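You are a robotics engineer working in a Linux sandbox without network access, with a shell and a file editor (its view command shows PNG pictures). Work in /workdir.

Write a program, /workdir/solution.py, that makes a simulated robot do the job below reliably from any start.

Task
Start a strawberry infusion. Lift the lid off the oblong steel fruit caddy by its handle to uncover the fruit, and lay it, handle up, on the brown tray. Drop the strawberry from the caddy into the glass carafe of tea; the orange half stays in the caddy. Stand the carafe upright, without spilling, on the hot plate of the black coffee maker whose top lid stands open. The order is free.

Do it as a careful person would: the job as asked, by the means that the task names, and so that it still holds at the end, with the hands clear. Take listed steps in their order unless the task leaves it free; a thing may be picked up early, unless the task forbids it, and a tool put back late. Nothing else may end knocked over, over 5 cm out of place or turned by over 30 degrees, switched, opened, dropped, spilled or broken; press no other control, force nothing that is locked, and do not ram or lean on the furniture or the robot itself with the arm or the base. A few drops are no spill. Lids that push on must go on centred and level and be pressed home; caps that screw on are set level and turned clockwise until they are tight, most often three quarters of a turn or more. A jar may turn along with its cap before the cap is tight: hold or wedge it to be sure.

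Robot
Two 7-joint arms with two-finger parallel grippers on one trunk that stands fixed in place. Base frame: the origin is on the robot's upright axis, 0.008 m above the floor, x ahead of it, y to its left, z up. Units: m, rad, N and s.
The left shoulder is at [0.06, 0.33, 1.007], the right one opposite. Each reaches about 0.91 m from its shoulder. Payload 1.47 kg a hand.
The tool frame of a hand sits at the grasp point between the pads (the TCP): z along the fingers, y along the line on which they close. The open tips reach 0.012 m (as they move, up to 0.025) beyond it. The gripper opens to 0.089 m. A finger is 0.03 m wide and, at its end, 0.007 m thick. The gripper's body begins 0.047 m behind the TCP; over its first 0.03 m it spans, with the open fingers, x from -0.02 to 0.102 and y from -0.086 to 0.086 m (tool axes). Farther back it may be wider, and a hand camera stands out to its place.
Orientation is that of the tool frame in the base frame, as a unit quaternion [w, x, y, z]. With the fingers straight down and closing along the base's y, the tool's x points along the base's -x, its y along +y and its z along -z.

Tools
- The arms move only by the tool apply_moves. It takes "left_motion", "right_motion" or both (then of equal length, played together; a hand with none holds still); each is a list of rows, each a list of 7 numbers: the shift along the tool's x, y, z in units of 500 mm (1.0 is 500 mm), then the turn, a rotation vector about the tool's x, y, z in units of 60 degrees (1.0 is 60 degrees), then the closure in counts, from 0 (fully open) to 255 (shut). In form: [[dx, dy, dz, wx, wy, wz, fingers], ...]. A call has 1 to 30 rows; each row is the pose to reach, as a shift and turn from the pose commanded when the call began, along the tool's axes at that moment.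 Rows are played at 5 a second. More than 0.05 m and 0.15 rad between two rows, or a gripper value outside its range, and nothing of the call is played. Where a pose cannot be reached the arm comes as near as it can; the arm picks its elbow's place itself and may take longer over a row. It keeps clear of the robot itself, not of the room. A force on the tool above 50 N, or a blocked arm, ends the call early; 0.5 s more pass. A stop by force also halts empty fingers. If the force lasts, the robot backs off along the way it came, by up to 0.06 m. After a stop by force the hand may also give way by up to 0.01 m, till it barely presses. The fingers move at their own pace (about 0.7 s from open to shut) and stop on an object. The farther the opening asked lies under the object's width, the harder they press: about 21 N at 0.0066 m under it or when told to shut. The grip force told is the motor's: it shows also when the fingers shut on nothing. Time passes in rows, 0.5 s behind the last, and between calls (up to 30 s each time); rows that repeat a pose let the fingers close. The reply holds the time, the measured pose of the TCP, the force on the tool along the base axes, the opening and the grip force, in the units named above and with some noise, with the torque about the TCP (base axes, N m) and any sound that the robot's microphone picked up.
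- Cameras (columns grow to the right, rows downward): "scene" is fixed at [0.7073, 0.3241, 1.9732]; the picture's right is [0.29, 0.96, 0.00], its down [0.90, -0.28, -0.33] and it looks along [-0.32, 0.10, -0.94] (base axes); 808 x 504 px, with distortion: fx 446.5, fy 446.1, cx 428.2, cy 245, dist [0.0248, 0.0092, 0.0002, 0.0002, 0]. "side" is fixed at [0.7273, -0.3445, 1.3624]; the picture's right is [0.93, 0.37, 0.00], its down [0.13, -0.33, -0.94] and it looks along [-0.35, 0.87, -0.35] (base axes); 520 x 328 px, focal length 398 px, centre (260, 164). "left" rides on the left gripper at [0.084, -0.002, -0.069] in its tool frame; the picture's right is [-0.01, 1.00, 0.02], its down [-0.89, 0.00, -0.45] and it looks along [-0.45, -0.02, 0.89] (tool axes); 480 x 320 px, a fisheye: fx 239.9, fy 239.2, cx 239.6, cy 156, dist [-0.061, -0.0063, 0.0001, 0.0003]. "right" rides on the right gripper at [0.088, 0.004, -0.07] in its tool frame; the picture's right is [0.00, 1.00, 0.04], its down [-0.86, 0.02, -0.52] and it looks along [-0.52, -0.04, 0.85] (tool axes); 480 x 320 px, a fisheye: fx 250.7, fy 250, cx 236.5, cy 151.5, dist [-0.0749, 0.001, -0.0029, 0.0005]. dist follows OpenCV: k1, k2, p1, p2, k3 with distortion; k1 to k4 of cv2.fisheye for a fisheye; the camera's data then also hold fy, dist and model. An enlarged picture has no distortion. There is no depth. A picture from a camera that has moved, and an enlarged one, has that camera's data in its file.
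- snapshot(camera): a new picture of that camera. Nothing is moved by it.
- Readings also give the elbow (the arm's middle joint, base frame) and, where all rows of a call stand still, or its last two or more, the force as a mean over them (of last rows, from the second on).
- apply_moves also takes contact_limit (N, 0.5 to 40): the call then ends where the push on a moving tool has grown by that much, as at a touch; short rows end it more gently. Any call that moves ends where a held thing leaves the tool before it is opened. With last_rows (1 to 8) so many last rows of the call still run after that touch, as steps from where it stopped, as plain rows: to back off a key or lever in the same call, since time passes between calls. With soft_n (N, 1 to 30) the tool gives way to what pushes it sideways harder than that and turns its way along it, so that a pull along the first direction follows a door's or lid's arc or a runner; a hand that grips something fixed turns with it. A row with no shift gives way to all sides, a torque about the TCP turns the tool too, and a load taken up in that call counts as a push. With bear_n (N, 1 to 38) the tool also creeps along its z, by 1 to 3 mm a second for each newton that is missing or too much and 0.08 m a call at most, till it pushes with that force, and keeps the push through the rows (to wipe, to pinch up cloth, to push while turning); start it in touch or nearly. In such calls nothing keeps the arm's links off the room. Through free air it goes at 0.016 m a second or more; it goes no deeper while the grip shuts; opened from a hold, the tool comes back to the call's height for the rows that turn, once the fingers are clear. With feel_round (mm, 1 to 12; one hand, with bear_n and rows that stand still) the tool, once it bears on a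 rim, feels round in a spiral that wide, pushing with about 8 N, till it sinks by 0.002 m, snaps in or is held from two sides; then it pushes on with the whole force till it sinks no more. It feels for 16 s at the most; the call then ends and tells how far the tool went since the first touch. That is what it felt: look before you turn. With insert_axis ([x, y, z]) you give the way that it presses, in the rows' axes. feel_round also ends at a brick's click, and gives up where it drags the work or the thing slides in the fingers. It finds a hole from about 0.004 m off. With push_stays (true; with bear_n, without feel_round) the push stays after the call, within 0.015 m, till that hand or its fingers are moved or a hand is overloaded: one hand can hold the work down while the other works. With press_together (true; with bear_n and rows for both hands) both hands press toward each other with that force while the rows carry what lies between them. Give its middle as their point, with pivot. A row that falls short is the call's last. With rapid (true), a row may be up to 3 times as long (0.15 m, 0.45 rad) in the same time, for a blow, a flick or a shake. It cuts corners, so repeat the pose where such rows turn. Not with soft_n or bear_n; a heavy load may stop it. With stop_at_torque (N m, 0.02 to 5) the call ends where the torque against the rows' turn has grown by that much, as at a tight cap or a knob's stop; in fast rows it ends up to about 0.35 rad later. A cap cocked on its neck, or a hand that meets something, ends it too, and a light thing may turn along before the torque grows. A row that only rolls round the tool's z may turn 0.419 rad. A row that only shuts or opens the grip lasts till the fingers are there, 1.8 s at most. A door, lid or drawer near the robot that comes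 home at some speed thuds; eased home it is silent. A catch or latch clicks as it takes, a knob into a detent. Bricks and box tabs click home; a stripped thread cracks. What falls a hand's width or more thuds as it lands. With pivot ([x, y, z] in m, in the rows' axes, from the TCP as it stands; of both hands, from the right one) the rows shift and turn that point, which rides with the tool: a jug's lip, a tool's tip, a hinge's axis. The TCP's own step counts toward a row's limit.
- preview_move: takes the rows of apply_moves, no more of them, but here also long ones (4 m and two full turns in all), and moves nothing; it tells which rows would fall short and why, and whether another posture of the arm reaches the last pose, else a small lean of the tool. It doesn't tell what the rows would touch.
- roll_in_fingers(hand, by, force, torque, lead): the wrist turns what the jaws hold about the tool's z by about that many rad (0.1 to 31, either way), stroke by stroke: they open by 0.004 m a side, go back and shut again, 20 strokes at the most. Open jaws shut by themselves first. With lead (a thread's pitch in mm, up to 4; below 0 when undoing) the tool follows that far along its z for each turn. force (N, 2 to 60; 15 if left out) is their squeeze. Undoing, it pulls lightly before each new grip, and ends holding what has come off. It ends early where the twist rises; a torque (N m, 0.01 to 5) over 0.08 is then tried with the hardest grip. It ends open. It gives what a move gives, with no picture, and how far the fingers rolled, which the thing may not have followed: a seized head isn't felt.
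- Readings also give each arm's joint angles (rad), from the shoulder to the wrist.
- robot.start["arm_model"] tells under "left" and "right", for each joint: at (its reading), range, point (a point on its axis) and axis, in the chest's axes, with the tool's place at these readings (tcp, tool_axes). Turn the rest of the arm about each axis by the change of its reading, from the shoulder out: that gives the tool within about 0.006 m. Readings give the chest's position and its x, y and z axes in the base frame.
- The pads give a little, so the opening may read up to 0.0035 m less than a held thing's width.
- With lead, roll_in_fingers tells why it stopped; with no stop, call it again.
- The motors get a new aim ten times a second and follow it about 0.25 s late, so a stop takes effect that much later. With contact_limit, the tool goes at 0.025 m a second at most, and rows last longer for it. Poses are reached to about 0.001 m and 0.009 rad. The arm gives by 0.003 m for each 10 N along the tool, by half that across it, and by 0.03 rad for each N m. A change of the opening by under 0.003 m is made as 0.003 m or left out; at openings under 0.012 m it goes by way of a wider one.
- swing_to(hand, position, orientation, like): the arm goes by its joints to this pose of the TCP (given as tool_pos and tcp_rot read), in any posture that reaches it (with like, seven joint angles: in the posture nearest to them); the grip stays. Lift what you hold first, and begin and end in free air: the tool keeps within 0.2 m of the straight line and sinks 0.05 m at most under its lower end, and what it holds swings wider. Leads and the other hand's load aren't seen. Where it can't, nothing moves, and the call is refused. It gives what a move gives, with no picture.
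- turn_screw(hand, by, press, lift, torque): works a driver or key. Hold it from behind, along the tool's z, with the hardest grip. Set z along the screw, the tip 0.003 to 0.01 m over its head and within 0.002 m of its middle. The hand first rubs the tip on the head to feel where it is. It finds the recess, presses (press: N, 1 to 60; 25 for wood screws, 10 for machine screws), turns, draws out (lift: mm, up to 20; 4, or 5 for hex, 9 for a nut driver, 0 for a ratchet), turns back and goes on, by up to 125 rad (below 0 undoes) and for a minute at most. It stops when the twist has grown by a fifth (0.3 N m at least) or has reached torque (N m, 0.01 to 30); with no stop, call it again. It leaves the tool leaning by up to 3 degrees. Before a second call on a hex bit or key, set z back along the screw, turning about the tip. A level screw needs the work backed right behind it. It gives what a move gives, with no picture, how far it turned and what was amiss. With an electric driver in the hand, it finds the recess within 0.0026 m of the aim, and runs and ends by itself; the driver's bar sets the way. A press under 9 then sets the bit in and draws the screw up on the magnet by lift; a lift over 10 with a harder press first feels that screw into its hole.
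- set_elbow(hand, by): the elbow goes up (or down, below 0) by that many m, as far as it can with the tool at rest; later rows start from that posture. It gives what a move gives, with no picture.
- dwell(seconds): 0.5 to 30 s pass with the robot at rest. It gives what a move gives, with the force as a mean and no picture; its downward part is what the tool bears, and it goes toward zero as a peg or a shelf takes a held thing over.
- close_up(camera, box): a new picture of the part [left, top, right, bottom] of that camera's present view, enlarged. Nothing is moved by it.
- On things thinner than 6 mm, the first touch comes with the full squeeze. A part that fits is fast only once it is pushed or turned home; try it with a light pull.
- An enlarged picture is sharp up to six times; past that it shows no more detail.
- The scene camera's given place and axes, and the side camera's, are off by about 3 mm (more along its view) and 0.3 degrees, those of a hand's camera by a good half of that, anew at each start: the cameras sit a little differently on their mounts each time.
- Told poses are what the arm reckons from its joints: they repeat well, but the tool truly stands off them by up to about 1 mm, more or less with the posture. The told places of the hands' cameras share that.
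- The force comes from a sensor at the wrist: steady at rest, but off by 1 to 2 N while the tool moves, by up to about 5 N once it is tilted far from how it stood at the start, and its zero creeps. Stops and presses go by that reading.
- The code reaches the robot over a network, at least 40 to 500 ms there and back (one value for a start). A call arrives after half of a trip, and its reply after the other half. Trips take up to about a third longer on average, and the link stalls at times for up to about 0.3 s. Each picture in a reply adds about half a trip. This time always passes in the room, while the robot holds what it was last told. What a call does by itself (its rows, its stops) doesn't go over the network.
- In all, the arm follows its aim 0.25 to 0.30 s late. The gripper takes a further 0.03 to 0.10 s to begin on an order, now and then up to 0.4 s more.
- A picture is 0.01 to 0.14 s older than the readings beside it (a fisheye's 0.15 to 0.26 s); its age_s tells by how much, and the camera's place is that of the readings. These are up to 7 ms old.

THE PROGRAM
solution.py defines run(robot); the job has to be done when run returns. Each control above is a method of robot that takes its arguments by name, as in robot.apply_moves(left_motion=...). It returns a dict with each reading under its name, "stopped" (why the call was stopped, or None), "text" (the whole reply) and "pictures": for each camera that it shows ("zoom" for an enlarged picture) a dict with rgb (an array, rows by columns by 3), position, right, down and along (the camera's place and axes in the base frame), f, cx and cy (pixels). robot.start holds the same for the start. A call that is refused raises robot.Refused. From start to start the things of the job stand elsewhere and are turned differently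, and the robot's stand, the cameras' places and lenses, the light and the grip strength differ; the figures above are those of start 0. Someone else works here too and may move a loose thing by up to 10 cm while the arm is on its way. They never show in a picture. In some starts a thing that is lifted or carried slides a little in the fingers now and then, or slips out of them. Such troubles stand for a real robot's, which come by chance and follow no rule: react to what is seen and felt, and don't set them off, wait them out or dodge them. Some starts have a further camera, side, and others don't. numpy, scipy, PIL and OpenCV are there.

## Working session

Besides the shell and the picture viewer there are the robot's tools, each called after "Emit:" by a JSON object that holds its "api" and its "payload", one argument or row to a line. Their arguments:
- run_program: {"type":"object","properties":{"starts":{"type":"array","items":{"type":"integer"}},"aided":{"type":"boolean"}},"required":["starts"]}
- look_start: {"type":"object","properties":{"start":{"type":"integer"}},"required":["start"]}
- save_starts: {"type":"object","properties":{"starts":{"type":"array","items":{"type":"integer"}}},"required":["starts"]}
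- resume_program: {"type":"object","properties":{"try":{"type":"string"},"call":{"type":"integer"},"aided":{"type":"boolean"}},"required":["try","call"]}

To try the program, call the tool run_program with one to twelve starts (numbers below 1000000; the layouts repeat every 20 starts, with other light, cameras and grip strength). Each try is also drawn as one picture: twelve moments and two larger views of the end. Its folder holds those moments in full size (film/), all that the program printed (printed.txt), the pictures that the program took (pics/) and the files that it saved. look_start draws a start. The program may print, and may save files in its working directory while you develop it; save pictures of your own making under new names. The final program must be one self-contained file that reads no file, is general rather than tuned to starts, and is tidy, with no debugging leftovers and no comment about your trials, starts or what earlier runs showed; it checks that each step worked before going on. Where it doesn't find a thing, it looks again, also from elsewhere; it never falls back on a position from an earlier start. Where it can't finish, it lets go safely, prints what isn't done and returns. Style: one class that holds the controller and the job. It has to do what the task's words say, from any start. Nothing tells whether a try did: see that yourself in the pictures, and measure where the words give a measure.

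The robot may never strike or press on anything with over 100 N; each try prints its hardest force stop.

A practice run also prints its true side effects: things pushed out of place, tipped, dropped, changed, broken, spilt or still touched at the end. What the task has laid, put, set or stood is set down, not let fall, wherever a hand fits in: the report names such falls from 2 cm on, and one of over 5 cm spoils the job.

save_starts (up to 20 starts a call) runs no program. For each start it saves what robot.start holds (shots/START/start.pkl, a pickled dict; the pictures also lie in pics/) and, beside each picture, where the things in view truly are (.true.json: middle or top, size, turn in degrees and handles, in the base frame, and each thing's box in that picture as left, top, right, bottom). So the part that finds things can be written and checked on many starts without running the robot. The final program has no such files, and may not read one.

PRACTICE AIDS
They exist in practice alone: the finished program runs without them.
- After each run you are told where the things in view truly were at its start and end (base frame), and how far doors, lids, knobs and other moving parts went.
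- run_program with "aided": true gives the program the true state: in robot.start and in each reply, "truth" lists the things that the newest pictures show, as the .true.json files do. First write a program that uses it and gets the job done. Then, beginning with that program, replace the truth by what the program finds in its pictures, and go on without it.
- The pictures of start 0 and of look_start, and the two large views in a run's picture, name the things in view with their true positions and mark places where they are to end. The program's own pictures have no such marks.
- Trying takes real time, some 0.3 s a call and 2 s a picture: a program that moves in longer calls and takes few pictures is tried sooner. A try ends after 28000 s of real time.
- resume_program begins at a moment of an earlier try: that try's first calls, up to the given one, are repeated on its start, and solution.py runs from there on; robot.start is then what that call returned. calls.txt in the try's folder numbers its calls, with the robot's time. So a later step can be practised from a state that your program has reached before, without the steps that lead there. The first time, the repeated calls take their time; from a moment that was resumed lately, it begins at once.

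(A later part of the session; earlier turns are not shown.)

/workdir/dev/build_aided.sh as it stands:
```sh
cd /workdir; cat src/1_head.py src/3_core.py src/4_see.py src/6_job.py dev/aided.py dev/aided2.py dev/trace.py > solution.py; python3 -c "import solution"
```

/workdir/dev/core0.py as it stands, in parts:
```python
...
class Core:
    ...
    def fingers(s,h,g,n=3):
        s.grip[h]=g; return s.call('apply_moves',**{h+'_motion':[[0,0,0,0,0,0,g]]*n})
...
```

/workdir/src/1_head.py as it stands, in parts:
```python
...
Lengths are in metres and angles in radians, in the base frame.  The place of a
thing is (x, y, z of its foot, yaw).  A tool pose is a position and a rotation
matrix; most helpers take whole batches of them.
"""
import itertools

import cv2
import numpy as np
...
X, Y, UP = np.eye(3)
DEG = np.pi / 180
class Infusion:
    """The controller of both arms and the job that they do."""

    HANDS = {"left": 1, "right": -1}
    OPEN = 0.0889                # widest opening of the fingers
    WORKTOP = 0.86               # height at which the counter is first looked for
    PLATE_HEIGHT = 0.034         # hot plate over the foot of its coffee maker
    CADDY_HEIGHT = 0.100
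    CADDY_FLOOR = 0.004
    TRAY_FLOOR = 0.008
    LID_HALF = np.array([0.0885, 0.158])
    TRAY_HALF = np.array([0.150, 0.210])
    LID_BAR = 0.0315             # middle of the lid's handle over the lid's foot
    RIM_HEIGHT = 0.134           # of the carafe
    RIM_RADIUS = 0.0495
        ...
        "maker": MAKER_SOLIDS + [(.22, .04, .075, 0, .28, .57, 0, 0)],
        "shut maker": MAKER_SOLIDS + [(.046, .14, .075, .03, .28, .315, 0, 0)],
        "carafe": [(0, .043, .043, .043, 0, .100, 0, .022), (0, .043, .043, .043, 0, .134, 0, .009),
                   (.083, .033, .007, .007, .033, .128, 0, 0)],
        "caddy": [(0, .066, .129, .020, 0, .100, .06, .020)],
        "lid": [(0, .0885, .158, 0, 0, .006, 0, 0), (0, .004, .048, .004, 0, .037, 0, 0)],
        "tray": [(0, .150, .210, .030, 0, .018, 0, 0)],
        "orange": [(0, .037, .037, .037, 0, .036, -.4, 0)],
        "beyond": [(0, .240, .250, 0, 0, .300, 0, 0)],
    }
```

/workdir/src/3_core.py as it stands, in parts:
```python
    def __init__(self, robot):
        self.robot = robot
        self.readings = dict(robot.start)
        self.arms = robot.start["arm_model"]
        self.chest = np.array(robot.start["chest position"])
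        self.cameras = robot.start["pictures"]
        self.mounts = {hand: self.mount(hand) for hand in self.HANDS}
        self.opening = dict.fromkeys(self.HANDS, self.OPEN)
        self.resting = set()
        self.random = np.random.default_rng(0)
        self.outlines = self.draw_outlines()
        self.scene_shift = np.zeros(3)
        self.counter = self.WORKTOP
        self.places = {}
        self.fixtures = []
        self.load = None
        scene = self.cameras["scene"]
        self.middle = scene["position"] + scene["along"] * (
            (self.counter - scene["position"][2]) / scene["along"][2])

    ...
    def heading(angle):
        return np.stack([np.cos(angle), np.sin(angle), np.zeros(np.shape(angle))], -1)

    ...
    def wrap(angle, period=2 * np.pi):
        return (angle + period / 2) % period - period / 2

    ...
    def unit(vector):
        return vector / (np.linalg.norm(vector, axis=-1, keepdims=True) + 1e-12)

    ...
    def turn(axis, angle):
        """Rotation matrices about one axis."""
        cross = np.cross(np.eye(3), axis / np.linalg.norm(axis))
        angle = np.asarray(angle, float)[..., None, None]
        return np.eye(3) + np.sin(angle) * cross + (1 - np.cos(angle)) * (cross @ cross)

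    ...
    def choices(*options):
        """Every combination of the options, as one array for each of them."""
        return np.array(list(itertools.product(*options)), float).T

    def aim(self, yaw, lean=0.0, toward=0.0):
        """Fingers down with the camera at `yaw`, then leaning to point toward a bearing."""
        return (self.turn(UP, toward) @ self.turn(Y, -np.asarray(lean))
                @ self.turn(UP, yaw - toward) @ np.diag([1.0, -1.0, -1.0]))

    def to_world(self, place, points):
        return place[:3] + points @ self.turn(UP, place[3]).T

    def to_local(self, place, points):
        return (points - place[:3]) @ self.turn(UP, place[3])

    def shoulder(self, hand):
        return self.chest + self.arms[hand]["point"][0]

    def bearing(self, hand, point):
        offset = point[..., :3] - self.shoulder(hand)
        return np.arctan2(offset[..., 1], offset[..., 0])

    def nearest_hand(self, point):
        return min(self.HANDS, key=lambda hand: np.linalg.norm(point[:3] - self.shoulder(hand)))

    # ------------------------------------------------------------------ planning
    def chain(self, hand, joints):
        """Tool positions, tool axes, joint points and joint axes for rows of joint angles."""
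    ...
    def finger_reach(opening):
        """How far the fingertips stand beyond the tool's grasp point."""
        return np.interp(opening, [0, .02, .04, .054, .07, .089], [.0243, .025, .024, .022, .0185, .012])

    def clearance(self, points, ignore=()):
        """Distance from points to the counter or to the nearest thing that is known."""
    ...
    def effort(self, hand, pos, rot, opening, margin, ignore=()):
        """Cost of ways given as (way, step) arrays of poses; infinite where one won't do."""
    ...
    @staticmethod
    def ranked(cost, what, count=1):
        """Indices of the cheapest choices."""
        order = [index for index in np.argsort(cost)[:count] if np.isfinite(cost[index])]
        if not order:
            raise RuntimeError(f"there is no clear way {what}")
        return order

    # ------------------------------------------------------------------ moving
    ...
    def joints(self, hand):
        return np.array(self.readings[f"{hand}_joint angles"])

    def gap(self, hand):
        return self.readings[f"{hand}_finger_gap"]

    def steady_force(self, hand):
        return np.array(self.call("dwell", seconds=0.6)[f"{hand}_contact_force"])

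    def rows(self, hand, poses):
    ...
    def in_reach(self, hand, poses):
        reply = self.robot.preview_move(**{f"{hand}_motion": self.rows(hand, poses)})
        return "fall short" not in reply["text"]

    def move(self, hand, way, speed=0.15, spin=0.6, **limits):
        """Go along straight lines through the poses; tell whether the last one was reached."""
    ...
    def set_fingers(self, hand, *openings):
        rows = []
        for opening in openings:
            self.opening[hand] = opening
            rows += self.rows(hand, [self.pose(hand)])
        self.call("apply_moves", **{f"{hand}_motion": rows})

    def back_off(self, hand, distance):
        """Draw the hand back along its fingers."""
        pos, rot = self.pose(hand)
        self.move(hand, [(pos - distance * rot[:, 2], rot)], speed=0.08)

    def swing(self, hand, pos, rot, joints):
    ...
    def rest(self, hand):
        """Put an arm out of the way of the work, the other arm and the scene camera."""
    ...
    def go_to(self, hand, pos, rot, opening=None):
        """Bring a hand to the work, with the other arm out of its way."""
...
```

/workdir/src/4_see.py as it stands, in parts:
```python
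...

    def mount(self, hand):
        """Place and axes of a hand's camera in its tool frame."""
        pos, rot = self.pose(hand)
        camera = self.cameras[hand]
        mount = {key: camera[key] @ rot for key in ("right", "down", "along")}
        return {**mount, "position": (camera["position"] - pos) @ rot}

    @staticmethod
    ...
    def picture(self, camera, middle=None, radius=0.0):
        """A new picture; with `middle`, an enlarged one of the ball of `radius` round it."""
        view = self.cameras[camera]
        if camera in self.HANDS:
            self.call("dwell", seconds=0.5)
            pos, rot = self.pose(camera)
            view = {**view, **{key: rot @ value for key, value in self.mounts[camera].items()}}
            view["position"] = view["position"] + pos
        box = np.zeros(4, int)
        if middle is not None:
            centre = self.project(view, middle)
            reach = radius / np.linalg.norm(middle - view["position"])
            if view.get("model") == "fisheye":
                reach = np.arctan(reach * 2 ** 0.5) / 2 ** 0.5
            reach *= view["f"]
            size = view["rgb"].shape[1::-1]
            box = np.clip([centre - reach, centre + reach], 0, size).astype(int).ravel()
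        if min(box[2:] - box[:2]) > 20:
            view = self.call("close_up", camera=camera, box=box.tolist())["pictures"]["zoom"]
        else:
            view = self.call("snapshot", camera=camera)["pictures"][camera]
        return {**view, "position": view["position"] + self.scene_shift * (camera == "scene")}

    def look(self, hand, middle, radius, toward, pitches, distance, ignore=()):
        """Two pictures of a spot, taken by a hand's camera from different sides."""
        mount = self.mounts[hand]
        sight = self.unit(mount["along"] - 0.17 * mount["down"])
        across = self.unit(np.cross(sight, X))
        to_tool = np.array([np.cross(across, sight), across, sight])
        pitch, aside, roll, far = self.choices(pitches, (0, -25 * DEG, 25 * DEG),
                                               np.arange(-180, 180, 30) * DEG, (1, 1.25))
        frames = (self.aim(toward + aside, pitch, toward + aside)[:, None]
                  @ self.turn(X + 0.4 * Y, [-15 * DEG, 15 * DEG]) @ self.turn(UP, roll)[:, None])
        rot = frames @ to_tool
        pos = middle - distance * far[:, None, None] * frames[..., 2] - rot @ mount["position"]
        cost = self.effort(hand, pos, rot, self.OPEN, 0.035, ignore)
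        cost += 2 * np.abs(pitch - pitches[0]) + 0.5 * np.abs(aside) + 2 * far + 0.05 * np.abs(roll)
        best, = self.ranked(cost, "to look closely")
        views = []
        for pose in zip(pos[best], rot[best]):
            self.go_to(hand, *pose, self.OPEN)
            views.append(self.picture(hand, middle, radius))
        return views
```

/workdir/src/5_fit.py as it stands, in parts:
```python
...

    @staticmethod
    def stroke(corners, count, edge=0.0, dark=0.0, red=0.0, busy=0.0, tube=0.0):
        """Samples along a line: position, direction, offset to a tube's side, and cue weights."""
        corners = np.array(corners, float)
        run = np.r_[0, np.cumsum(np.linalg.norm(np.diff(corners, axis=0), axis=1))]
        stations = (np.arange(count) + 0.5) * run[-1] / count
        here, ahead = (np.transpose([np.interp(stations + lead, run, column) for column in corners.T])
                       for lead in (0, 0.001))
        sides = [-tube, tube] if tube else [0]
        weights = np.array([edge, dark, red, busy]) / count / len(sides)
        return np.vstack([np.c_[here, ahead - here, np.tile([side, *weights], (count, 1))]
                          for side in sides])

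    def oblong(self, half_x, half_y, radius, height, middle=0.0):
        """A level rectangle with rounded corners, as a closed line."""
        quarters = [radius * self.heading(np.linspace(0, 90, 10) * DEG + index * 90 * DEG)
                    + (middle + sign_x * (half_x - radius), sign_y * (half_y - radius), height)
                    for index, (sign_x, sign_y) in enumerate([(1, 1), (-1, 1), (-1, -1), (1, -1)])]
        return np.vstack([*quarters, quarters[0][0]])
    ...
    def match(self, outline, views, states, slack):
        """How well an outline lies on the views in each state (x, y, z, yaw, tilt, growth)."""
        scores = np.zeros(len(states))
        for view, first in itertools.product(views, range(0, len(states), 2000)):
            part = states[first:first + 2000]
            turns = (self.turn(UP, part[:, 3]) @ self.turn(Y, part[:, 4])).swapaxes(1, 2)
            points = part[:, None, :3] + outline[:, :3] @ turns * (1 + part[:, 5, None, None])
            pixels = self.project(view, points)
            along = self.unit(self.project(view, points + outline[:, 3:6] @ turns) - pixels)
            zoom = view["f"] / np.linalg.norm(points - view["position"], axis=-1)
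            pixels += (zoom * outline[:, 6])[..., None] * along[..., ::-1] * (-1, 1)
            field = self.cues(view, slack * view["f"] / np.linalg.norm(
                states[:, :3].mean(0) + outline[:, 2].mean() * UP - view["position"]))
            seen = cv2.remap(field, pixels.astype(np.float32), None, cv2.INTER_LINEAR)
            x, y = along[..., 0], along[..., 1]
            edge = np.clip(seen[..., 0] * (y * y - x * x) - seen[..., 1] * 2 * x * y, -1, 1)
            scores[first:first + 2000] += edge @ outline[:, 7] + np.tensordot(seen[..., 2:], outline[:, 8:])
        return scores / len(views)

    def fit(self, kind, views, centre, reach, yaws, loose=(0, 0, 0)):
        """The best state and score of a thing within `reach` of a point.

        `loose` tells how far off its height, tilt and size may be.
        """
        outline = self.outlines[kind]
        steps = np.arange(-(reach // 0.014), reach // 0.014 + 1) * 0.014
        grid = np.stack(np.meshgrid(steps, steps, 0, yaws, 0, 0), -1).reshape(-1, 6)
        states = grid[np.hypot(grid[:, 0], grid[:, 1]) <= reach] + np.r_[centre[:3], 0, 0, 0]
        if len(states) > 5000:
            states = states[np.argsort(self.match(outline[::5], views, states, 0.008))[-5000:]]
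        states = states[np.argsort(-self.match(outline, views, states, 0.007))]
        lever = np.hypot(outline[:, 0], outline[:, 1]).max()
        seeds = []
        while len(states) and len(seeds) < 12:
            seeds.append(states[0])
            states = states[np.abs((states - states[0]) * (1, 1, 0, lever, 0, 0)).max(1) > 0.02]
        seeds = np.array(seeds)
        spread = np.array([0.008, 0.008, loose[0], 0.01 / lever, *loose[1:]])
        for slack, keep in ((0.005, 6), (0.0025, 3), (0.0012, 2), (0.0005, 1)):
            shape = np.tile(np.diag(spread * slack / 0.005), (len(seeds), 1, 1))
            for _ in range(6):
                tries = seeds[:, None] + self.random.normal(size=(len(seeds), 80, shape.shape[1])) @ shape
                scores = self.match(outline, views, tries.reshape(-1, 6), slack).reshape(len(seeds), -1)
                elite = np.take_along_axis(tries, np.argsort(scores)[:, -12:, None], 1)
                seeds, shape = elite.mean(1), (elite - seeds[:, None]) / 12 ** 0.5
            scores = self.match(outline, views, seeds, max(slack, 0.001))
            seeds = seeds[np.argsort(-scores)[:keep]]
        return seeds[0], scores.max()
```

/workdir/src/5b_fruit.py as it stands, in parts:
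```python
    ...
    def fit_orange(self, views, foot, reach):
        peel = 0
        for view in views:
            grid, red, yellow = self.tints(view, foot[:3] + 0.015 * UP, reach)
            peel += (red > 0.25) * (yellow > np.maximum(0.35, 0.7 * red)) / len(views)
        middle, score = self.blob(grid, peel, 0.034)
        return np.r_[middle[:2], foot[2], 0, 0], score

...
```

```bash
cd /workdir && python3 - <<'EOF'
import re
def sub(p,a,b):
    s=open(p).read(); assert a in s,(p,a); open(p,'w').write(s.replace(a,b))
p='src/1_head.py'
sub(p,"""thing is (x, y, z of its foot, yaw).  A tool pose is a position and a rotation
matrix; most helpers take whole batches of them.""","""thing is (x, y, z of its foot, yaw, tilt).  A pose of a tool is a position and a
rotation matrix, and a way is a list of poses; most helpers take whole batches.""")
sub(p,"import itertools\n","import itertools\nfrom types import SimpleNamespace\n")
sub(p,"""        "beyond": [(0, .240, .250, 0, 0, .300, 0, 0)],
    }
""","""        "out of view": [(0, .240, .250, 0, 0, .300, 0, 0)],
    }

    # The heights over the counter and the tilts at which a thing may rest.
    RESTS = {"carafe": [(0, 0), (PLATE_HEIGHT, 0)],
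             "lid": [(CADDY_HEIGHT, 0), (TRAY_FLOOR, 0), (.055, 36 * DEG), (.055, -36 * DEG)]}

    # The least scores of a fit that count: in a view from afar, and in a close look.
    SCORES = {"maker": (.70, .60), "tray": (.56, .56), "lid": (.55, .54), "caddy": (.15, .30),
              "carafe": (.42, .42), "strawberry": (.40, .55)}

    # Close looks: height and radius of what is looked at, camera distance, and pitches to try.
    LOOKS = {"maker": (.12, .20, .38, (45, 35, 55)), "plate": (.09, .16, .32, (50, 40, 60)),
             "lid": (.02, .20, .30, (10, 25, 40, 55)), "caddy": (.05, .20, .30, (0, 10, 20)),
             "carafe": (.11, .14, .27, (5, 15, 30)), "strawberry": (.01, .18, .28, (0, 15, 30, 45))}
""")
p='src/3_core.py'
sub(p,"""        self.scene_shift = np.zeros(3)
""","""        self.camera_shifts = {camera: np.zeros(3) for camera in self.cameras}
        self.finger_views = {hand: [] for hand in self.HANDS}
""")
sub(p,"""        self.load = None
""","""        self.doubted = None
        self.handled = set()
        self.load = None
        self.handle_grip = np.array([0.077, 0, 0.117])
""")
sub(p,"""    def to_world(self, place, points):
        return place[:3] + points @ self.turn(UP, place[3]).T

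    def to_local(self, place, points):
        return (points - place[:3]) @ self.turn(UP, place[3])
""","""    @staticmethod
    def apart(one, other):
        \"\"\"Level distance between points or places.\"\"\"
        return np.linalg.norm(one[..., :2] - other[..., :2], axis=-1)

    def axes(self, places):
        return self.turn(UP, places[..., 3]) @ self.turn(Y, places[..., 4])

    def to_world(self, places, points):
        \"\"\"Rows of points in a thing's own frame, as they lie at each of its places.\"\"\"
        return places[..., None, :3] + np.asarray(points) @ self.axes(places).swapaxes(-1, -2)

    def to_local(self, place, points):
        return (points - place[:3]) @ self.axes(place)

    def beside(self, place, x, y):
        return np.r_[self.to_world(place, [(x, y, 0)])[0], place[3:]]
""")
sub(p,"""    def nearest_hand(self, point):
        return min(self.HANDS, key=lambda hand: np.linalg.norm(point[:3] - self.shoulder(hand)))
""","""    def nearest_hands(self, point):
        return sorted(self.HANDS, key=lambda hand: self.apart(point, self.shoulder(hand)))
""")
sub(p,'''    def ranked(cost, what, count=1):
        """Indices of the cheapest choices."""
        order = [index for index in np.argsort(cost)[:count] if np.isfinite(cost[index])]
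        if not order:
            raise RuntimeError(f"there is no clear way {what}")
        return order
''','''    def cheapest(cost, what):
        if not np.isfinite(cost).any():
            raise RuntimeError(f"there is no clear way {what}")
        return np.argmin(cost)
''')
sub(p,'''    def steady_force(self, hand):
        return np.array(self.call("dwell", seconds=0.6)[f"{hand}_contact_force"])
''','''    def grip_force(self, hand):
        return self.readings[f"{hand}_gripper_force"]

    def wrench(self, hand):
        """Force and torque on a hand at rest, in its tool frame."""
        reply = self.call("dwell", seconds=0.6)
        return np.array([reply[f"{hand}_contact_force"], reply[f"{hand}_torque"]]) @ self.pose(hand)[1]
''')
sub(p,'''    def back_off(self, hand, distance):
        """Draw the hand back along its fingers."""
        pos, rot = self.pose(hand)
        self.move(hand, [(pos - distance * rot[:, 2], rot)], speed=0.08)
''','''    def feel_to(self, hand, pos, rot):
        """Go slowly to a pose or to the first touch; tell how far the hand fell short."""
        free = self.wrench(hand)[0]
        for _ in range(4):
            if self.move(hand, [(pos, rot)], speed=0.025, contact_limit=3.5):
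                return 0.0
            if np.linalg.norm(self.wrench(hand)[0] - free) > 1.5:
                break
        return np.linalg.norm(pos - self.pose(hand)[0])
''')
p='src/4_see.py'
sub(p,'''        return {**view, "position": view["position"] + self.scene_shift * (camera == "scene")}
''','''        return {**view, "position": view["position"] + shift}

    def calibrate(self, hand):
        """Refine where a hand's camera sits by where its open fingers show."""
        view = self.picture(hand, self.pose(hand)[0], 0.085)
        seen = self.in_tool_frame(hand, view)
        seen["position"] -= self.camera_shifts[hand]
        self.finger_views[hand].append(seen)
        place, score = self.fit("fingers", self.finger_views[hand], np.zeros(5), 0, 0, (0.005, 0, 0))
        if score > 0.3 and np.linalg.norm(place[:3]) < 0.008:
            self.camera_shifts[hand] = -place[:3]
''')
sub(p,'''    def mount(self, hand):
        """Place and axes of a hand's camera in its tool frame."""
        pos, rot = self.pose(hand)
        camera = self.cameras[hand]
        mount = {key: camera[key] @ rot for key in ("right", "down", "along")}
        return {**mount, "position": (camera["position"] - pos) @ rot}
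''','''    def in_tool_frame(self, hand, view):
        """A hand's present view, with the camera's place and axes told in the tool frame."""
        pos, rot = self.pose(hand)
        axes = {key: view[key] @ rot for key in ("right", "down", "along")}
        return {**view, **axes, "position": (view["position"] - pos) @ rot}
''')
sub('src/3_core.py',"self.mount(hand) for","self.in_tool_frame(hand, self.cameras[hand]) for")
sub(p,'''        view = self.cameras[camera]
        if camera in self.HANDS:
            self.call("dwell", seconds=0.5)
            pos, rot = self.pose(camera)
            view = {**view, **{key: rot @ value for key, value in self.mounts[camera].items()}}
            view["position"] = view["position"] + pos
''','''        view, shift = self.cameras[camera], self.camera_shifts[camera]
        if camera in self.HANDS:
            self.call("dwell", seconds=0.5)
            pos, rot = self.pose(camera)
            view, shift = self.mounts[camera], rot @ shift
            middle = None if middle is None else (middle - pos) @ rot
''')
s=open(p).read(); s=s[:s.index("    def look(")]+'''    def plan_look(self, hand, middle, distance, pitches, toward):
        """Costs and pairs of poses from which a hand's camera sees a point from two sides."""
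        mount = self.mounts[hand]
        sight = self.unit(mount["along"] - 0.17 * mount["down"])
        across = self.unit(np.cross(sight, X))
        to_tool = np.array([np.cross(across, sight), across, sight])
        pitch, aside, roll, far = self.choices(np.array(pitches) * DEG, (0, -25 * DEG, 25 * DEG),
                                               np.arange(-180, 180, 30) * DEG, (1, 1.25))
        frames = (self.aim(toward + aside, pitch, toward + aside)[:, None]
                  @ self.turn(X + 0.4 * Y, [-15 * DEG, 15 * DEG]) @ self.turn(UP, roll)[:, None])
        rot = frames @ to_tool
        pos = middle - distance * far[:, None, None] * frames[..., 2] - rot @ mount["position"]
        cost = self.effort(hand, pos, rot, self.OPEN, 0.035) + 0.15 * self.random.random(len(pos))
        cost += 2 * np.abs(pitch - pitch[0]) + 0.5 * np.abs(aside) + 2 * far + 0.05 * np.abs(roll)
        return cost, pos, rot

    def look(self, middle, radius, distance, pitches, toward=None):
        """Two pictures of a spot, taken from different sides by the nearest hand that can."""
        for hand in self.nearest_hands(middle):
            cost, pos, rot = self.plan_look(hand, middle, distance, pitches,
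                                            self.bearing(hand, middle) if toward is None else toward)
            if np.isfinite(cost).any():
                break
        best = self.cheapest(cost, "to look closely")
        views = []
        for pose in zip(pos[best], rot[best]):
            self.go_to(hand, *pose, self.OPEN)
            if len(self.finger_views[hand]) < 4:
                self.calibrate(hand)
            views.append(self.picture(hand, middle, radius))
        return views

'''; open(p,'w').write(s)
p='src/5_fit.py'
sub(p,"turns = (self.turn(UP, part[:, 3]) @ self.turn(Y, part[:, 4])).swapaxes(1, 2)","turns = self.axes(part).swapaxes(1, 2)")
sub(p,'''    def fit(self, kind, views, centre, reach, yaws, loose=(0, 0, 0)):
        """The best state and score of a thing within `reach` of a point.

        `loose` tells how far off its height, tilt and size may be.
        """
        outline = self.outlines[kind]
        steps = np.arange(-(reach // 0.014), reach // 0.014 + 1) * 0.014
''','''    def fit(self, kind, views, guess, reach, swivel, loose=(0, 0, 0)):
        """The best place and score of a thing within `reach` and `swivel` of a guess.

        `loose` tells how far off its height, tilt and size may be.
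        """
        outline = self.outlines[kind]
        lever = np.hypot(outline[:, 0], outline[:, 1]).max()
        steps, yaws = (np.arange(-(span // step), span // step + 1) * step
                       for span, step in ((reach, 0.014), (swivel, max(swivel / 12.1, 9.9 * DEG))))
''')
sub(p,"+ np.r_[centre[:3], 0, 0, 0]","+ np.r_[guess, 0]")
sub(p,'''0.007))]
        lever = np.hypot(outline[:, 0], outline[:, 1]).max()
''','''0.007))]
''')
sub(p,"return seeds[0], scores.max()","return seeds[0, :5], scores.max()")
EOF
cat > src/5c_find.py <<'EOF'
    # ------------------------------------------------------------------ finding things

    def recognise(self, kind, views, guess, reach, swivel=np.pi):
        """The best place and score of a thing, over all the ways in which it may rest."""
        if kind == "strawberry":
            return self.fit_strawberry(views, np.r_[guess[:2], self.counter + self.CADDY_FLOOR], reach)
        if kind in ("lid", "caddy", "tray"):
            swivel = min(swivel, np.pi / 2)
        stereo, fits = len(views) > 1, []
        for height, tilt in self.RESTS.get(kind, [(0, 0)])[:None if kind in self.handled else 1]:
            loose = (0.015 if tilt else 0.008 * stereo,
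                     0.15 if tilt else 0.04 * (stereo and kind == "lid" and kind in self.handled),
                     0.05 * (kind == "tray"))
            resting = np.r_[guess[:2], self.counter + height, guess[3], tilt]
            fits.append(self.fit(kind, views, resting, reach, swivel, loose))
        return max(fits, key=lambda fit: fit[1])

    def overviews(self):
        """Pictures of the whole counter: by the scene camera, then by the hands from three sides."""
        for hand in self.HANDS:
            self.rest(hand)
        yield [self.picture("scene")]
        sideways = self.heading(self.bearing(self.nearest_hands(self.middle)[0], self.middle) + 90 * DEG)
        for aside in (0, 0.25, -0.25):
            yield self.look(self.middle + aside * sideways, 0.6, 0.5, (35, 45, 55))

    def sightings(self, kind):
        """Rough places of a thing, from one overview after the other."""
        for views in self.overviews():
            place, score = self.recognise(kind, views, np.r_[self.middle, 0, 0], 0.65)
            if score > self.SCORES[kind][0]:
                yield place
        raise RuntimeError(f"the {kind} is nowhere to be seen")

    def locate(self, kind):
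        """Measure a thing's place from close by, looking first where it last was; give the views."""
        known = [self.places[kind]] if kind in self.places else []
        for guess in itertools.chain(known, self.sightings(kind)):
            for _ in range(3):
                maker = guess if kind == "maker" else self.places["maker"]
                at_maker = self.apart(guess, maker) < 0.13
                height, *optics = self.LOOKS["plate" if at_maker and kind == "carafe" else kind]
                views = self.look(guess[:3] + height * UP, *optics, maker[3] if at_maker else None)
                place, score = self.recognise(kind, views, guess, 0.14, np.pi / (6 if kind == "maker" else 1))
                if score < self.SCORES[kind][1]:
                    break
                self.places[kind] = place
                if self.apart(place, guess) < 0.05:
                    return views
                guess = place

    def still_there(self, hand, kind, tolerance):
        """Make sure by a hand's camera that a thing has not been moved since it was measured.

        A doubt that a new measurement has not borne out is not raised again.
        """
        place, views = self.places[kind], [self.picture(hand)]
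        seen, _ = (self.recognise(kind, views, place, 0.13) if kind == "strawberry"
                   else self.fit(kind, views, place, 0.11, 40 * DEG))
        doubted, self.doubted = self.doubted, None
        if self.apart(seen, place) > tolerance and (doubted is None or self.apart(doubted, place) > 0.005):
            self.doubted = place
            raise RuntimeError(f"the {kind} seems to have been moved")

    def locate_carafe(self):
        """Measure the carafe's place, and with it the counter's height; give the views."""
        views = self.locate("carafe")
        carafe = self.places["carafe"]
        raised = self.PLATE_HEIGHT * (self.apart(carafe, self.places["maker"]) < 0.09)
        self.counter = (self.counter + carafe[2] - raised) / 2
        carafe[2] = self.counter + raised
        return views

    def sight_tray(self):
        """Find the tray, with its x pointing to the back of the counter."""
        tray, back = next(self.sightings("tray")), self.places["maker"][3]
        tray[3] = back + self.wrap(tray[3] - back, np.pi)
        self.places["tray"] = tray
        return tray

    def assume_caddy(self):
        """Take the caddy to be under its lid as long as that has not been lifted."""
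        if "lid" not in self.handled:
            self.places["caddy"] = self.places["lid"] - (0, 0, self.CADDY_HEIGHT, 0, 0)

    def survey(self):
        """Find the things of the job, the counter's height and what the arms must keep clear of."""
        for kind in ("maker", "carafe", "lid"):
            self.places[kind] = next(self.sightings(kind))
        self.assume_caddy()
        tray, maker = self.sight_tray(), self.places["maker"]
        far_end = np.sign(self.to_local(maker, tray[:3])[1])
        self.fixtures = [("out of view", self.beside(tray, 0.08, 0.47 * far_end))]
        scene = [self.picture("scene", maker[:3], 0.45)]
        for side in (-0.24, 0.24):
            place, score = self.fit("shut maker", scene, self.beside(maker, 0, side), 0.07, 10 * DEG)
            if score > 0.33 and self.apart(place, maker) > 0.16:
                self.fixtures.append(("shut maker", place))
        self.locate("carafe")
        self.locate("maker")
        maker = self.places["maker"]
        self.counter = maker[2]
        seen, _ = self.fit("maker", scene, maker, 0.015, 0)
        if self.apart(seen, maker) < 0.025:
            self.camera_shifts["scene"] += maker[:3] - seen[:3]
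        return True

EOF
cat > src/6_job.py <<'EOF'
    # ------------------------------------------------------------------ holding things

    def riding(self, places, grip, grip_rot):
        """Ways of a tool that comes in, holds a thing at each of its places, and draws back."""
        turns = self.axes(places)
        pos, rot = places[..., :3] + (turns @ grip[..., None])[..., 0], turns @ grip_rot
        back = pos - self.APPROACH * rot[..., 2]
        return (np.concatenate([back[:, :1], pos, back[:, -1:]], 1),
                np.concatenate([rot[:, :1], rot, rot[:, -1:]], 1))

    def begin_hold(self, hand, kind, gaps, lift_out=0.0):
        """Note how the thing between the open fingers lies in them, and how to let it go again."""
        tare = self.wrench(hand)
        (pos, rot), place = self.pose(hand), self.places[kind]
        self.load = SimpleNamespace(
            hand=hand, kind=kind, gaps=gaps, tare=tare, foot=(place[:3] - pos) @ rot,
            facing=self.heading(place[3]) @ rot, opening=self.opening[hand], lift_out=lift_out,
            trail=[], height=pos[2])

    def take_handle(self, hand, kind, way, opening, gaps):
        """Grip a handle at the second pose of a way; `gaps` are the bounds of its thickness."""
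        self.go_to(hand, *way[0], opening)
        if not self.in_reach(hand, way[1:-1]):
            raise RuntimeError(f"the way of the {kind} is out of reach")
        self.still_there(hand, kind, 0.02)
        if self.feel_to(hand, *way[1]) > 0.004:
            self.move(hand, way[:1], speed=0.05)
            raise RuntimeError(f"the fingers met something on their way to the {kind}")
        self.begin_hold(hand, kind, gaps)
        self.set_fingers(hand, 0)
        if not self.holding():
            raise RuntimeError(f"the fingers missed the {kind}")

    def holding(self):
        load = self.load
        if load.kind == "strawberry":
            self.tighten(load.hand, load.gaps[0])
        return load.gaps[0] < self.gap(load.hand) < load.gaps[1] and self.grip_force(load.hand) > 1.5

    def carry(self, way, slack=0.0, **how):
        """Take the load along a way, to within `slack` of its end, and note the way back."""
        hand, kind = self.load.hand, self.load.kind
        self.handled.add(kind)
        for _ in range(3):
            way = [self.pose(hand), *way]
            arrived = self.move(hand, way[1:], **how)
            slid = "held thing" in (self.readings["stopped"] or "")
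            corners = np.array([pos for pos, _ in way])
            spans = np.linalg.norm(corners - self.pose(hand)[0], axis=1)
            detours = spans[:-1] + spans[1:] - np.linalg.norm(np.diff(corners, axis=0), axis=1)
            passed = len(way) - 1 if arrived else detours.argmin() + 1
            self.load.trail += way[:passed]
            if not self.holding():
                raise RuntimeError(f"the {kind} slipped out of the fingers")
            if arrived or spans[-1] < slack:
                return
            if not slid:
                break
            way = way[passed:]
        raise RuntimeError(f"something is in the way of the {kind}")

    def may_rest(self, height):
        """Note that the load can be set down straight below, with the tool at this height."""
        self.load.trail, self.load.height = [], height

    def set_down(self):
        """Take the load back to where it can rest, and lower it until it is borne."""
        load = self.load
        self.move(load.hand, load.trail[::-1], speed=0.05)
        for early_touches in range(3):
            if load.kind == "carafe":
                self.right_carafe((8 if early_touches else 20) * DEG)
            pos, rot = self.pose(load.hand)
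            overshoot = 0 if load.kind == "strawberry" else 0.012
            self.move(load.hand, [(np.r_[pos[:2], load.height - overshoot], rot)], speed=0.012,
                      contact_limit=8 if load.kind == "carafe" else 4)
            if self.pose(load.hand)[0][2] < load.height + 0.006:
                break

    def release(self):
        """Open the fingers, take them away, and note where the load was left."""
        load, self.load = self.load, None
        pos, rot = self.pose(load.hand)
        foot, facing = pos + rot @ load.foot, rot @ load.facing
        highest = self.counter + max(self.RESTS.get(load.kind, [(0, 0)]))[0]
        self.places[load.kind] = np.r_[foot[:2], min(foot[2], highest), np.arctan2(facing[1], facing[0]), 0]
        self.set_fingers(load.hand, load.opening)
        back = pos - (0.03 if load.lift_out else self.APPROACH) * rot[:, 2]
        self.move(load.hand, [(back, rot), (back + load.lift_out * UP, rot)], speed=0.06)

    def let_go(self):
        """Leave whatever is held standing safely."""
        if self.load and self.holding():
            self.set_down()
        if self.load:
            self.release()

    # ------------------------------------------------------------------ the lid

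    def lid_track(self, short):
        """Places of the lid, low over all that is in its way, to `short` of the tray's middle."""
        lid, tray = self.places["lid"], self.places["tray"]
        x, y, _ = self.to_local(tray, lid[:3])
        track = np.array([self.beside(tray, *spot) for spot in
                          [(x, y), (x, y / 2), *((along, 0) for along in np.linspace(x, -short, 12))]])
        track[:, 3] = lid[3] + self.wrap(tray[3] - lid[3], np.pi) * np.minimum(np.arange(14) / 2, 1)
        sheet = self.choices(np.linspace(-1, 1, 9), np.linspace(-1, 1, 16), [0]).T * np.r_[self.LID_HALF, 0]
        lifts = np.arange(0.03, 0.2, 0.005)
        free = self.clearance(self.to_world(track, sheet) + lifts[:, None, None, None] * UP,
                              ("lid",)).min(2) > 0.019
        need = np.pad(np.where(free.any(0), lifts[free.argmax(0)], self.CADDY_HEIGHT + 0.02), 1)
        track[:, 2] = self.counter + np.max([need[:-2], need[1:-1], need[2:]], 0)
        track[:3, 2] = np.maximum(track[:3, 2], lid[2] + 0.02)
        ends = np.tile(track[-1], (2, 1))
        ends[:, 2] = self.counter + self.TRAY_FLOOR + np.array([0.02, 0])
        return np.vstack([lid, lid + (0, 0, 0.015, 0, 0), track, ends])

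    def plan_lid(self, hand):
        """Costs and ways from the lid's handle to the tray; the hand leans to reach farther."""
        tracks = np.array([self.lid_track(short) for short in (0, 0.01, 0.02, 0.03, 0.04)])
        which, lean, side = self.choices(range(5), np.arange(-42, 43, 3) * DEG, (-90 * DEG, 90 * DEG))
        grip_rot = self.aim(side, lean)
        depth = np.minimum(0.019, (0.024 - 0.02 * np.abs(np.sin(lean))) / np.cos(lean))
        grip = self.LID_BAR * UP - (self.finger_reach(0.02) - depth)[:, None] * grip_rot[..., 2]
        pos, rot = self.riding(tracks[which.astype(int)], grip[:, None], grip_rot[:, None])
        cost = self.effort(hand, pos, rot, 0.026, 0.005, ("lid", "tray", "counter"))
        return cost + 0.15 * which + 0.5 * lean ** 2, pos, rot

    def lay_lid(self):
        """Tell whether the lid lies on the tray; where it doesn't, take it there."""
        tray = self.sight_tray()
        self.locate("lid")
        self.assume_caddy()
        corners = self.choices((-1, 1), (-1, 1), [0]).T * np.r_[self.LID_HALF, 0]
        corners = self.to_local(tray, self.to_world(self.places["lid"], corners))
        if (np.abs(corners) < np.r_[self.TRAY_HALF - 0.005, 0.025]).all():
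            return True
        for hand in self.nearest_hands(tray):
            cost, pos, rot = self.plan_lid(hand)
            if np.isfinite(cost).any():
                break
        best = self.cheapest(cost, "to take the lid to the tray")
        way = list(zip(pos[best], rot[best]))
        self.take_handle(hand, "lid", way, 0.026, (0.003, 0.012))
        self.carry(way[2:6], speed=0.07)
        self.carry(way[6:-2], speed=0.1)
        self.may_rest(way[-2][0][2])
        self.let_go()
        return False

    # ------------------------------------------------------------------ the carafe

    def carafe_room(self, places, ignore=()):
        """How far the carafe would be from other things at each of the places."""
        ring = self.heading(np.arange(0, 360, 30) * DEG)
        shell = np.vstack([.065 * ring + .045 * UP, .058 * ring + .085 * UP, .05 * ring + .134 * UP,
                           [(.105, 0, .04), (.115, 0, .08), (.10, 0, .125)]])
        return self.clearance(self.to_world(places, shell), ("carafe", "counter", *ignore)).min(-1)

    def plan_carrying(self, hand, tracks, grip, grip_rot):
        """Costs and ways of carrying the carafe along tracks of places."""
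        pos, rot = self.riding(tracks, grip, grip_rot)
        cost = self.effort(hand, pos, rot, 0.04, 0.004, ("carafe",))
        room = self.carafe_room(tracks, ("maker",))
        cost[room.min(1) < np.minimum(room[:, 0] - 0.004, 0.015)] = np.inf
        return cost, pos, rot

    def docking_track(self, start, aside):
        """Places of the carafe up to the maker, over its base and, lower again, under its filter."""
        maker = self.places["maker"]
        yaw = start[3] + self.wrap(maker[3] + np.pi + aside - start[3])

        def station(distance, height):
            spot = maker[:3] - distance * self.heading(maker[3] + aside / 2)
            return np.r_[spot[:2], self.counter + height, yaw, 0]

        under, end = (station(0.002, self.PLATE_HEIGHT + lift) for lift in (0.004, 0))
        if self.apart(start, maker) < 0.09:
            return [start, *np.linspace(start + (0, 0, 0.004, 0, 0), under, 8), end]
        entry, high = np.clip(self.apart(start, maker), 0.175, 0.19), self.PLATE_HEIGHT + 0.016
        return [start, *np.linspace(start + (0, 0, self.LIFT, 0, 0), station(entry, self.LIFT), 4),
                station(entry, high), station(0.10, high), station(0.075, self.PLATE_HEIGHT + 0.004),
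                under, end]

    def plan_docking(self, hand, starts):
        """Costs, as (start, choice), and ways of sliding the carafe onto the hot plate."""
        asides = np.arange(-45, 46, 15) * DEG
        tracks = np.array([self.docking_track(*choice) for choice in itertools.product(starts, asides)])
        cost, pos, rot = self.plan_carrying(hand, tracks, self.handle_grip, self.aim(0, 36 * DEG, np.pi))
        return cost.reshape(len(starts), -1) + 0.3 * asides ** 2, pos, rot

    def plan_staging(self, hand, dropper):
        """Costs and ways of standing the carafe before the maker, ready to dock and to drop into.

        The carafe is taken from above: by its handle, or by its rim where that is out of reach.
        """
        start, maker = self.places["carafe"], self.places["maker"]
        distance, aside, yaw = self.choices((0.19, 0.23), np.array([-10, 10, 30]) * DEG,
                                            np.arange(-180, 180, 20) * DEG)
        stages = np.tile(start, (len(yaw), 1))
        stages[:, :2] = maker[:2] - distance[:, None] * self.heading(maker[3] + aside)[:, :2]
        stages[:, 3] += self.wrap(maker[3] + np.pi + yaw - start[3])
        drawback, facing = np.full(len(stages), 5.0), np.abs(yaw) < 90 * DEG
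        drawback[facing] = np.minimum(self.plan_docking(hand, stages[facing])[0].min(1), 5)
        drawback += 0.2 * np.abs(yaw) + 100 * np.maximum(0.04 - self.carafe_room(stages), 0)
        drawback += 20 * np.maximum(self.apart(stages, self.shoulder(dropper)) - 0.76, 0)
        which, around, side = self.choices(np.argsort(drawback)[:15], np.r_[0, 60:301:30] * DEG, (0, np.pi))
        which, by_rim = which.astype(int), around > 0
        tracks = np.linspace(start, stages[which], 7, axis=1)[:, [0, *range(7), 6]]
        tracks[:, 1:-1, 2] += self.LIFT
        grip = np.where(by_rim[:, None], 0.048 * self.heading(around) + 0.132 * UP, (0.0705, 0, 0.115))
        cost, pos, rot = self.plan_carrying(hand, tracks, grip[:, None],
                                            self.aim(around + side + by_rim * 90 * DEG)[:, None])
        return cost + drawback[which] + by_rim, pos, rot

    def carafe_sag(self):
        """How far the held carafe has tipped in the fingers, told by the lever of its weight."""
        force, torque = self.wrench(self.load.hand) - self.load.tare
        middle = self.pose(self.load.hand)[1] @ (self.load.foot + 0.005 * self.load.facing) + 0.048 * UP
        lever = np.linalg.norm(torque) / max(np.linalg.norm(force), 3.0)
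        upright, now = np.arcsin(np.minimum([np.hypot(*middle[:2]), lever] / np.linalg.norm(middle), 1))
        return upright - now

    def right_carafe(self, least):
        """Lower a carafe that has tipped by over `least` onto its edge, and roll it upright on that."""
        load = self.load
        pos, rot = self.pose(load.hand)
        edge = rot @ (load.foot - 0.043 * load.facing)
        strut = np.linalg.norm(edge)
        upright, touching = np.arcsin(np.minimum((np.array([0, pos[2] - load.height]) - edge[2]) / strut, 1))
        if touching - upright > least and (sag := self.carafe_sag()) > least:
            arc = np.linspace(min(touching, upright + sag), upright, 8)[:, None]
            points = np.r_[pos[:2], load.height + edge[2]] + strut * (
                np.sin(arc) * UP + (np.cos(arc) - np.cos(arc[0])) * (rot @ load.facing))
            self.move(load.hand, [(point, rot) for point in points], speed=0.025, contact_limit=15)

    def stage_carafe(self, hand, dropper):
        """Turn and shift the carafe on the counter."""
        cost, pos, rot = self.plan_staging(hand, dropper)
        best = self.cheapest(cost, "to turn the carafe")
        way = list(zip(pos[best], rot[best]))
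        self.take_handle(hand, "carafe", way, 0.035, (0.004, 0.018))
        self.carry(way[2:3], speed=0.03)
        if self.carafe_sag() > 15 * DEG:
            raise RuntimeError("the carafe tips in the fingers")
        self.carry(way[3:-2], speed=0.08, spin=0.5)
        self.may_rest(way[-2][0][2])
        self.let_go()

    def stand_carafe(self):
        """Tell whether the carafe stands on the hot plate; where it doesn't, take it a step on."""
        self.locate_carafe()
        carafe, maker = self.places["carafe"], self.places["maker"]
        if self.apart(carafe, maker) < 0.013:
            return True
        hand = self.nearest_hands(maker)[0]
        (cost,), pos, rot = self.plan_docking(hand, [carafe])
        staged = self.apart(carafe, maker) < 0.24 and np.cos(carafe[3] - maker[3]) < -0.7
        if not cost.min() < (np.inf if staged else 1.3):
            self.stage_carafe(hand, hand)
            return False
        way = list(zip(pos[cost.argmin()], rot[cost.argmin()]))
        self.take_handle(hand, "carafe", way, 0.04, (0.008, 0.018))
        for leg, speed in ((way[2:3], 0.03), (way[3:6], 0.07), (way[6:7], 0.03)):
            self.carry(leg, speed=speed, spin=0.5)
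            self.may_rest(way[1][0][2])
            if carafe[2] < self.counter + 0.01 and self.carafe_sag() > 11 * DEG:
                self.handle_grip[0] = min(self.handle_grip[0] + 0.002, 0.083)
                raise RuntimeError("the carafe tips in the fingers")
        self.carry(way[7:-2], slack=0.04, speed=0.025, contact_limit=8)
        self.may_rest(way[-2][0][2])
        self.let_go()
        return False

    # ------------------------------------------------------------------ the strawberry

    def find_strawberry(self):
        """Look into the caddy and, if the strawberry is not there, all over the counter."""
        views = self.locate("caddy")
        caddy = self.places["caddy"]
        orange, score = self.fit_orange(views, caddy, 0.17)
        if score > 0.5:
            self.places["orange"] = orange
        berry, score = self.recognise("strawberry", views, caddy, 0.17)
        if score > self.SCORES["strawberry"][1]:
            self.places["strawberry"] = berry
        else:
            self.locate("strawberry")

    def plan_pick(self, hand, opening):
        """The least cost and its way of getting the fingers round the strawberry from above."""
        berry = self.places["strawberry"]
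        middle = berry[:3] + self.BERRY[2] * UP
        yaw, lean, toward = self.choices(np.arange(0, 360, 15) * DEG, np.arange(4, 30, 6) * DEG,
                                         self.bearing(hand, middle) + np.arange(0, 360, 45) * DEG)
        rot = self.aim(yaw, lean, toward)
        askew, sideways = np.abs(rot[..., 1] @ self.heading(berry[3])), np.abs(rot[:, 2, 1])
        droop = 0.016 * np.abs(rot[:, 2, 0]) + (opening / 2 + 0.007) * sideways
        depth = (self.BERRY[2] - 0.003 - droop) / np.cos(lean)
        grip = middle - (self.finger_reach(0.03) - depth)[:, None] * rot[..., 2]
        near = grip - 0.03 * rot[..., 2]
        pos = np.stack([near + 0.10 * UP, near + 0.03 * UP, near, (near + grip) / 2, grip], 1)
        cost = self.effort(hand, pos, rot[:, None], opening, 0.002, ("counter", "tray"))
        cost += 0.8 * askew ** 2 + 150 * np.maximum(0.009 - depth, 0)
        best = cost.argmin()
        return cost[best], [(point, rot[best]) for point in pos[best, ::2]]

    def plan_drop(self, hand, start, held):
        """Poses with the strawberry, `held` in the tool frame, over and in the carafe's mouth."""
        mouth = self.places["carafe"][:3] + self.RIM_HEIGHT * UP
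        toward, side, lean, height = self.choices(
            self.bearing(hand, mouth) + np.arange(-90, 91, 30) * DEG, (0, np.pi),
            np.arange(0, 56, 11) * DEG, (-0.005, 0.005, 0.02))
        rot = self.aim(toward + side, lean, toward)
        low = mouth + height[:, None] * UP - rot @ held
        pos = np.stack([np.broadcast_to(start[0], low.shape), low + (0.07 - height[:, None]) * UP, low], 1)
        rot = np.stack([np.broadcast_to(start[1], rot.shape), rot, rot], 1)
        cost = self.effort(hand, pos, rot, 0.048, 0.003) + 8 * height + 0.3 * lean
        cost[(rot[:, 0, :, 0] * rot[:, 1, :, 0]).sum(1) < -0.5] = np.inf
        best = self.cheapest(cost, "to the carafe's mouth")
        return list(zip(pos[best], rot[best]))[1:]

    def tighten(self, hand, least):
        """Close the fingers in their smallest steps until they press, down to an opening."""
        while self.grip_force(hand) <= 1.5 and self.opening[hand] > least:
            self.set_fingers(hand, self.opening[hand] - 0.0032)

    def take_strawberry(self, hand, way, opening):
        """Grip the strawberry so gently that it keeps no dent, and lift it clear."""
        above, near, grip = way
        self.go_to(hand, *above, opening)
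        self.still_there(hand, "strawberry", 0.008)
        if self.feel_to(hand, *near) or (short := self.feel_to(hand, *grip)) > 0.014:
            pos, rot = self.pose(hand)
            self.move(hand, [(np.r_[near[0][:2], max(pos[2], near[0][2])], rot), above], speed=0.06)
            raise RuntimeError("the fingers met something on their way to the strawberry")
        pos, rot = self.pose(hand)
        if short:
            pos = pos + 0.002 * UP
            self.move(hand, [(pos, rot)])
        self.begin_hold(hand, "strawberry", (0.021, 0.044), lift_out=0.08)
        for width in np.arange(2 * self.BERRY[0], 0.021, -0.0017):
            # Steps finer than the fingers make by themselves go by way of a wider opening.
            self.set_fingers(hand, width + 0.0052, width)
            if self.grip_force(hand) > 3:
                break
        for lift in (0.002, 0.004, 0.008):
            self.carry([(pos + lift * UP, rot)])
        self.carry([near, (above[0] + 0.04 * UP, rot)], speed=0.08)

    def drop_strawberry(self):
        """Tell whether the strawberry is in the tea; where it isn't, drop it in."""
        views = self.locate_carafe()
        if "strawberry" in self.handled and max(map(self.strawberry_in_tea, views)) > 0.3:
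            return True
        self.find_strawberry()
        carafe, opening = self.places["carafe"], 2 * self.BERRY[0] + 0.009
        hands = self.nearest_hands(carafe)
        costs, ways = zip(*(self.plan_pick(hand, opening) for hand in hands))
        too_far = np.array([self.apart(carafe, self.shoulder(hand)) > 0.85 for hand in hands])
        best = self.cheapest(costs + 1.5 * too_far, "to the strawberry")
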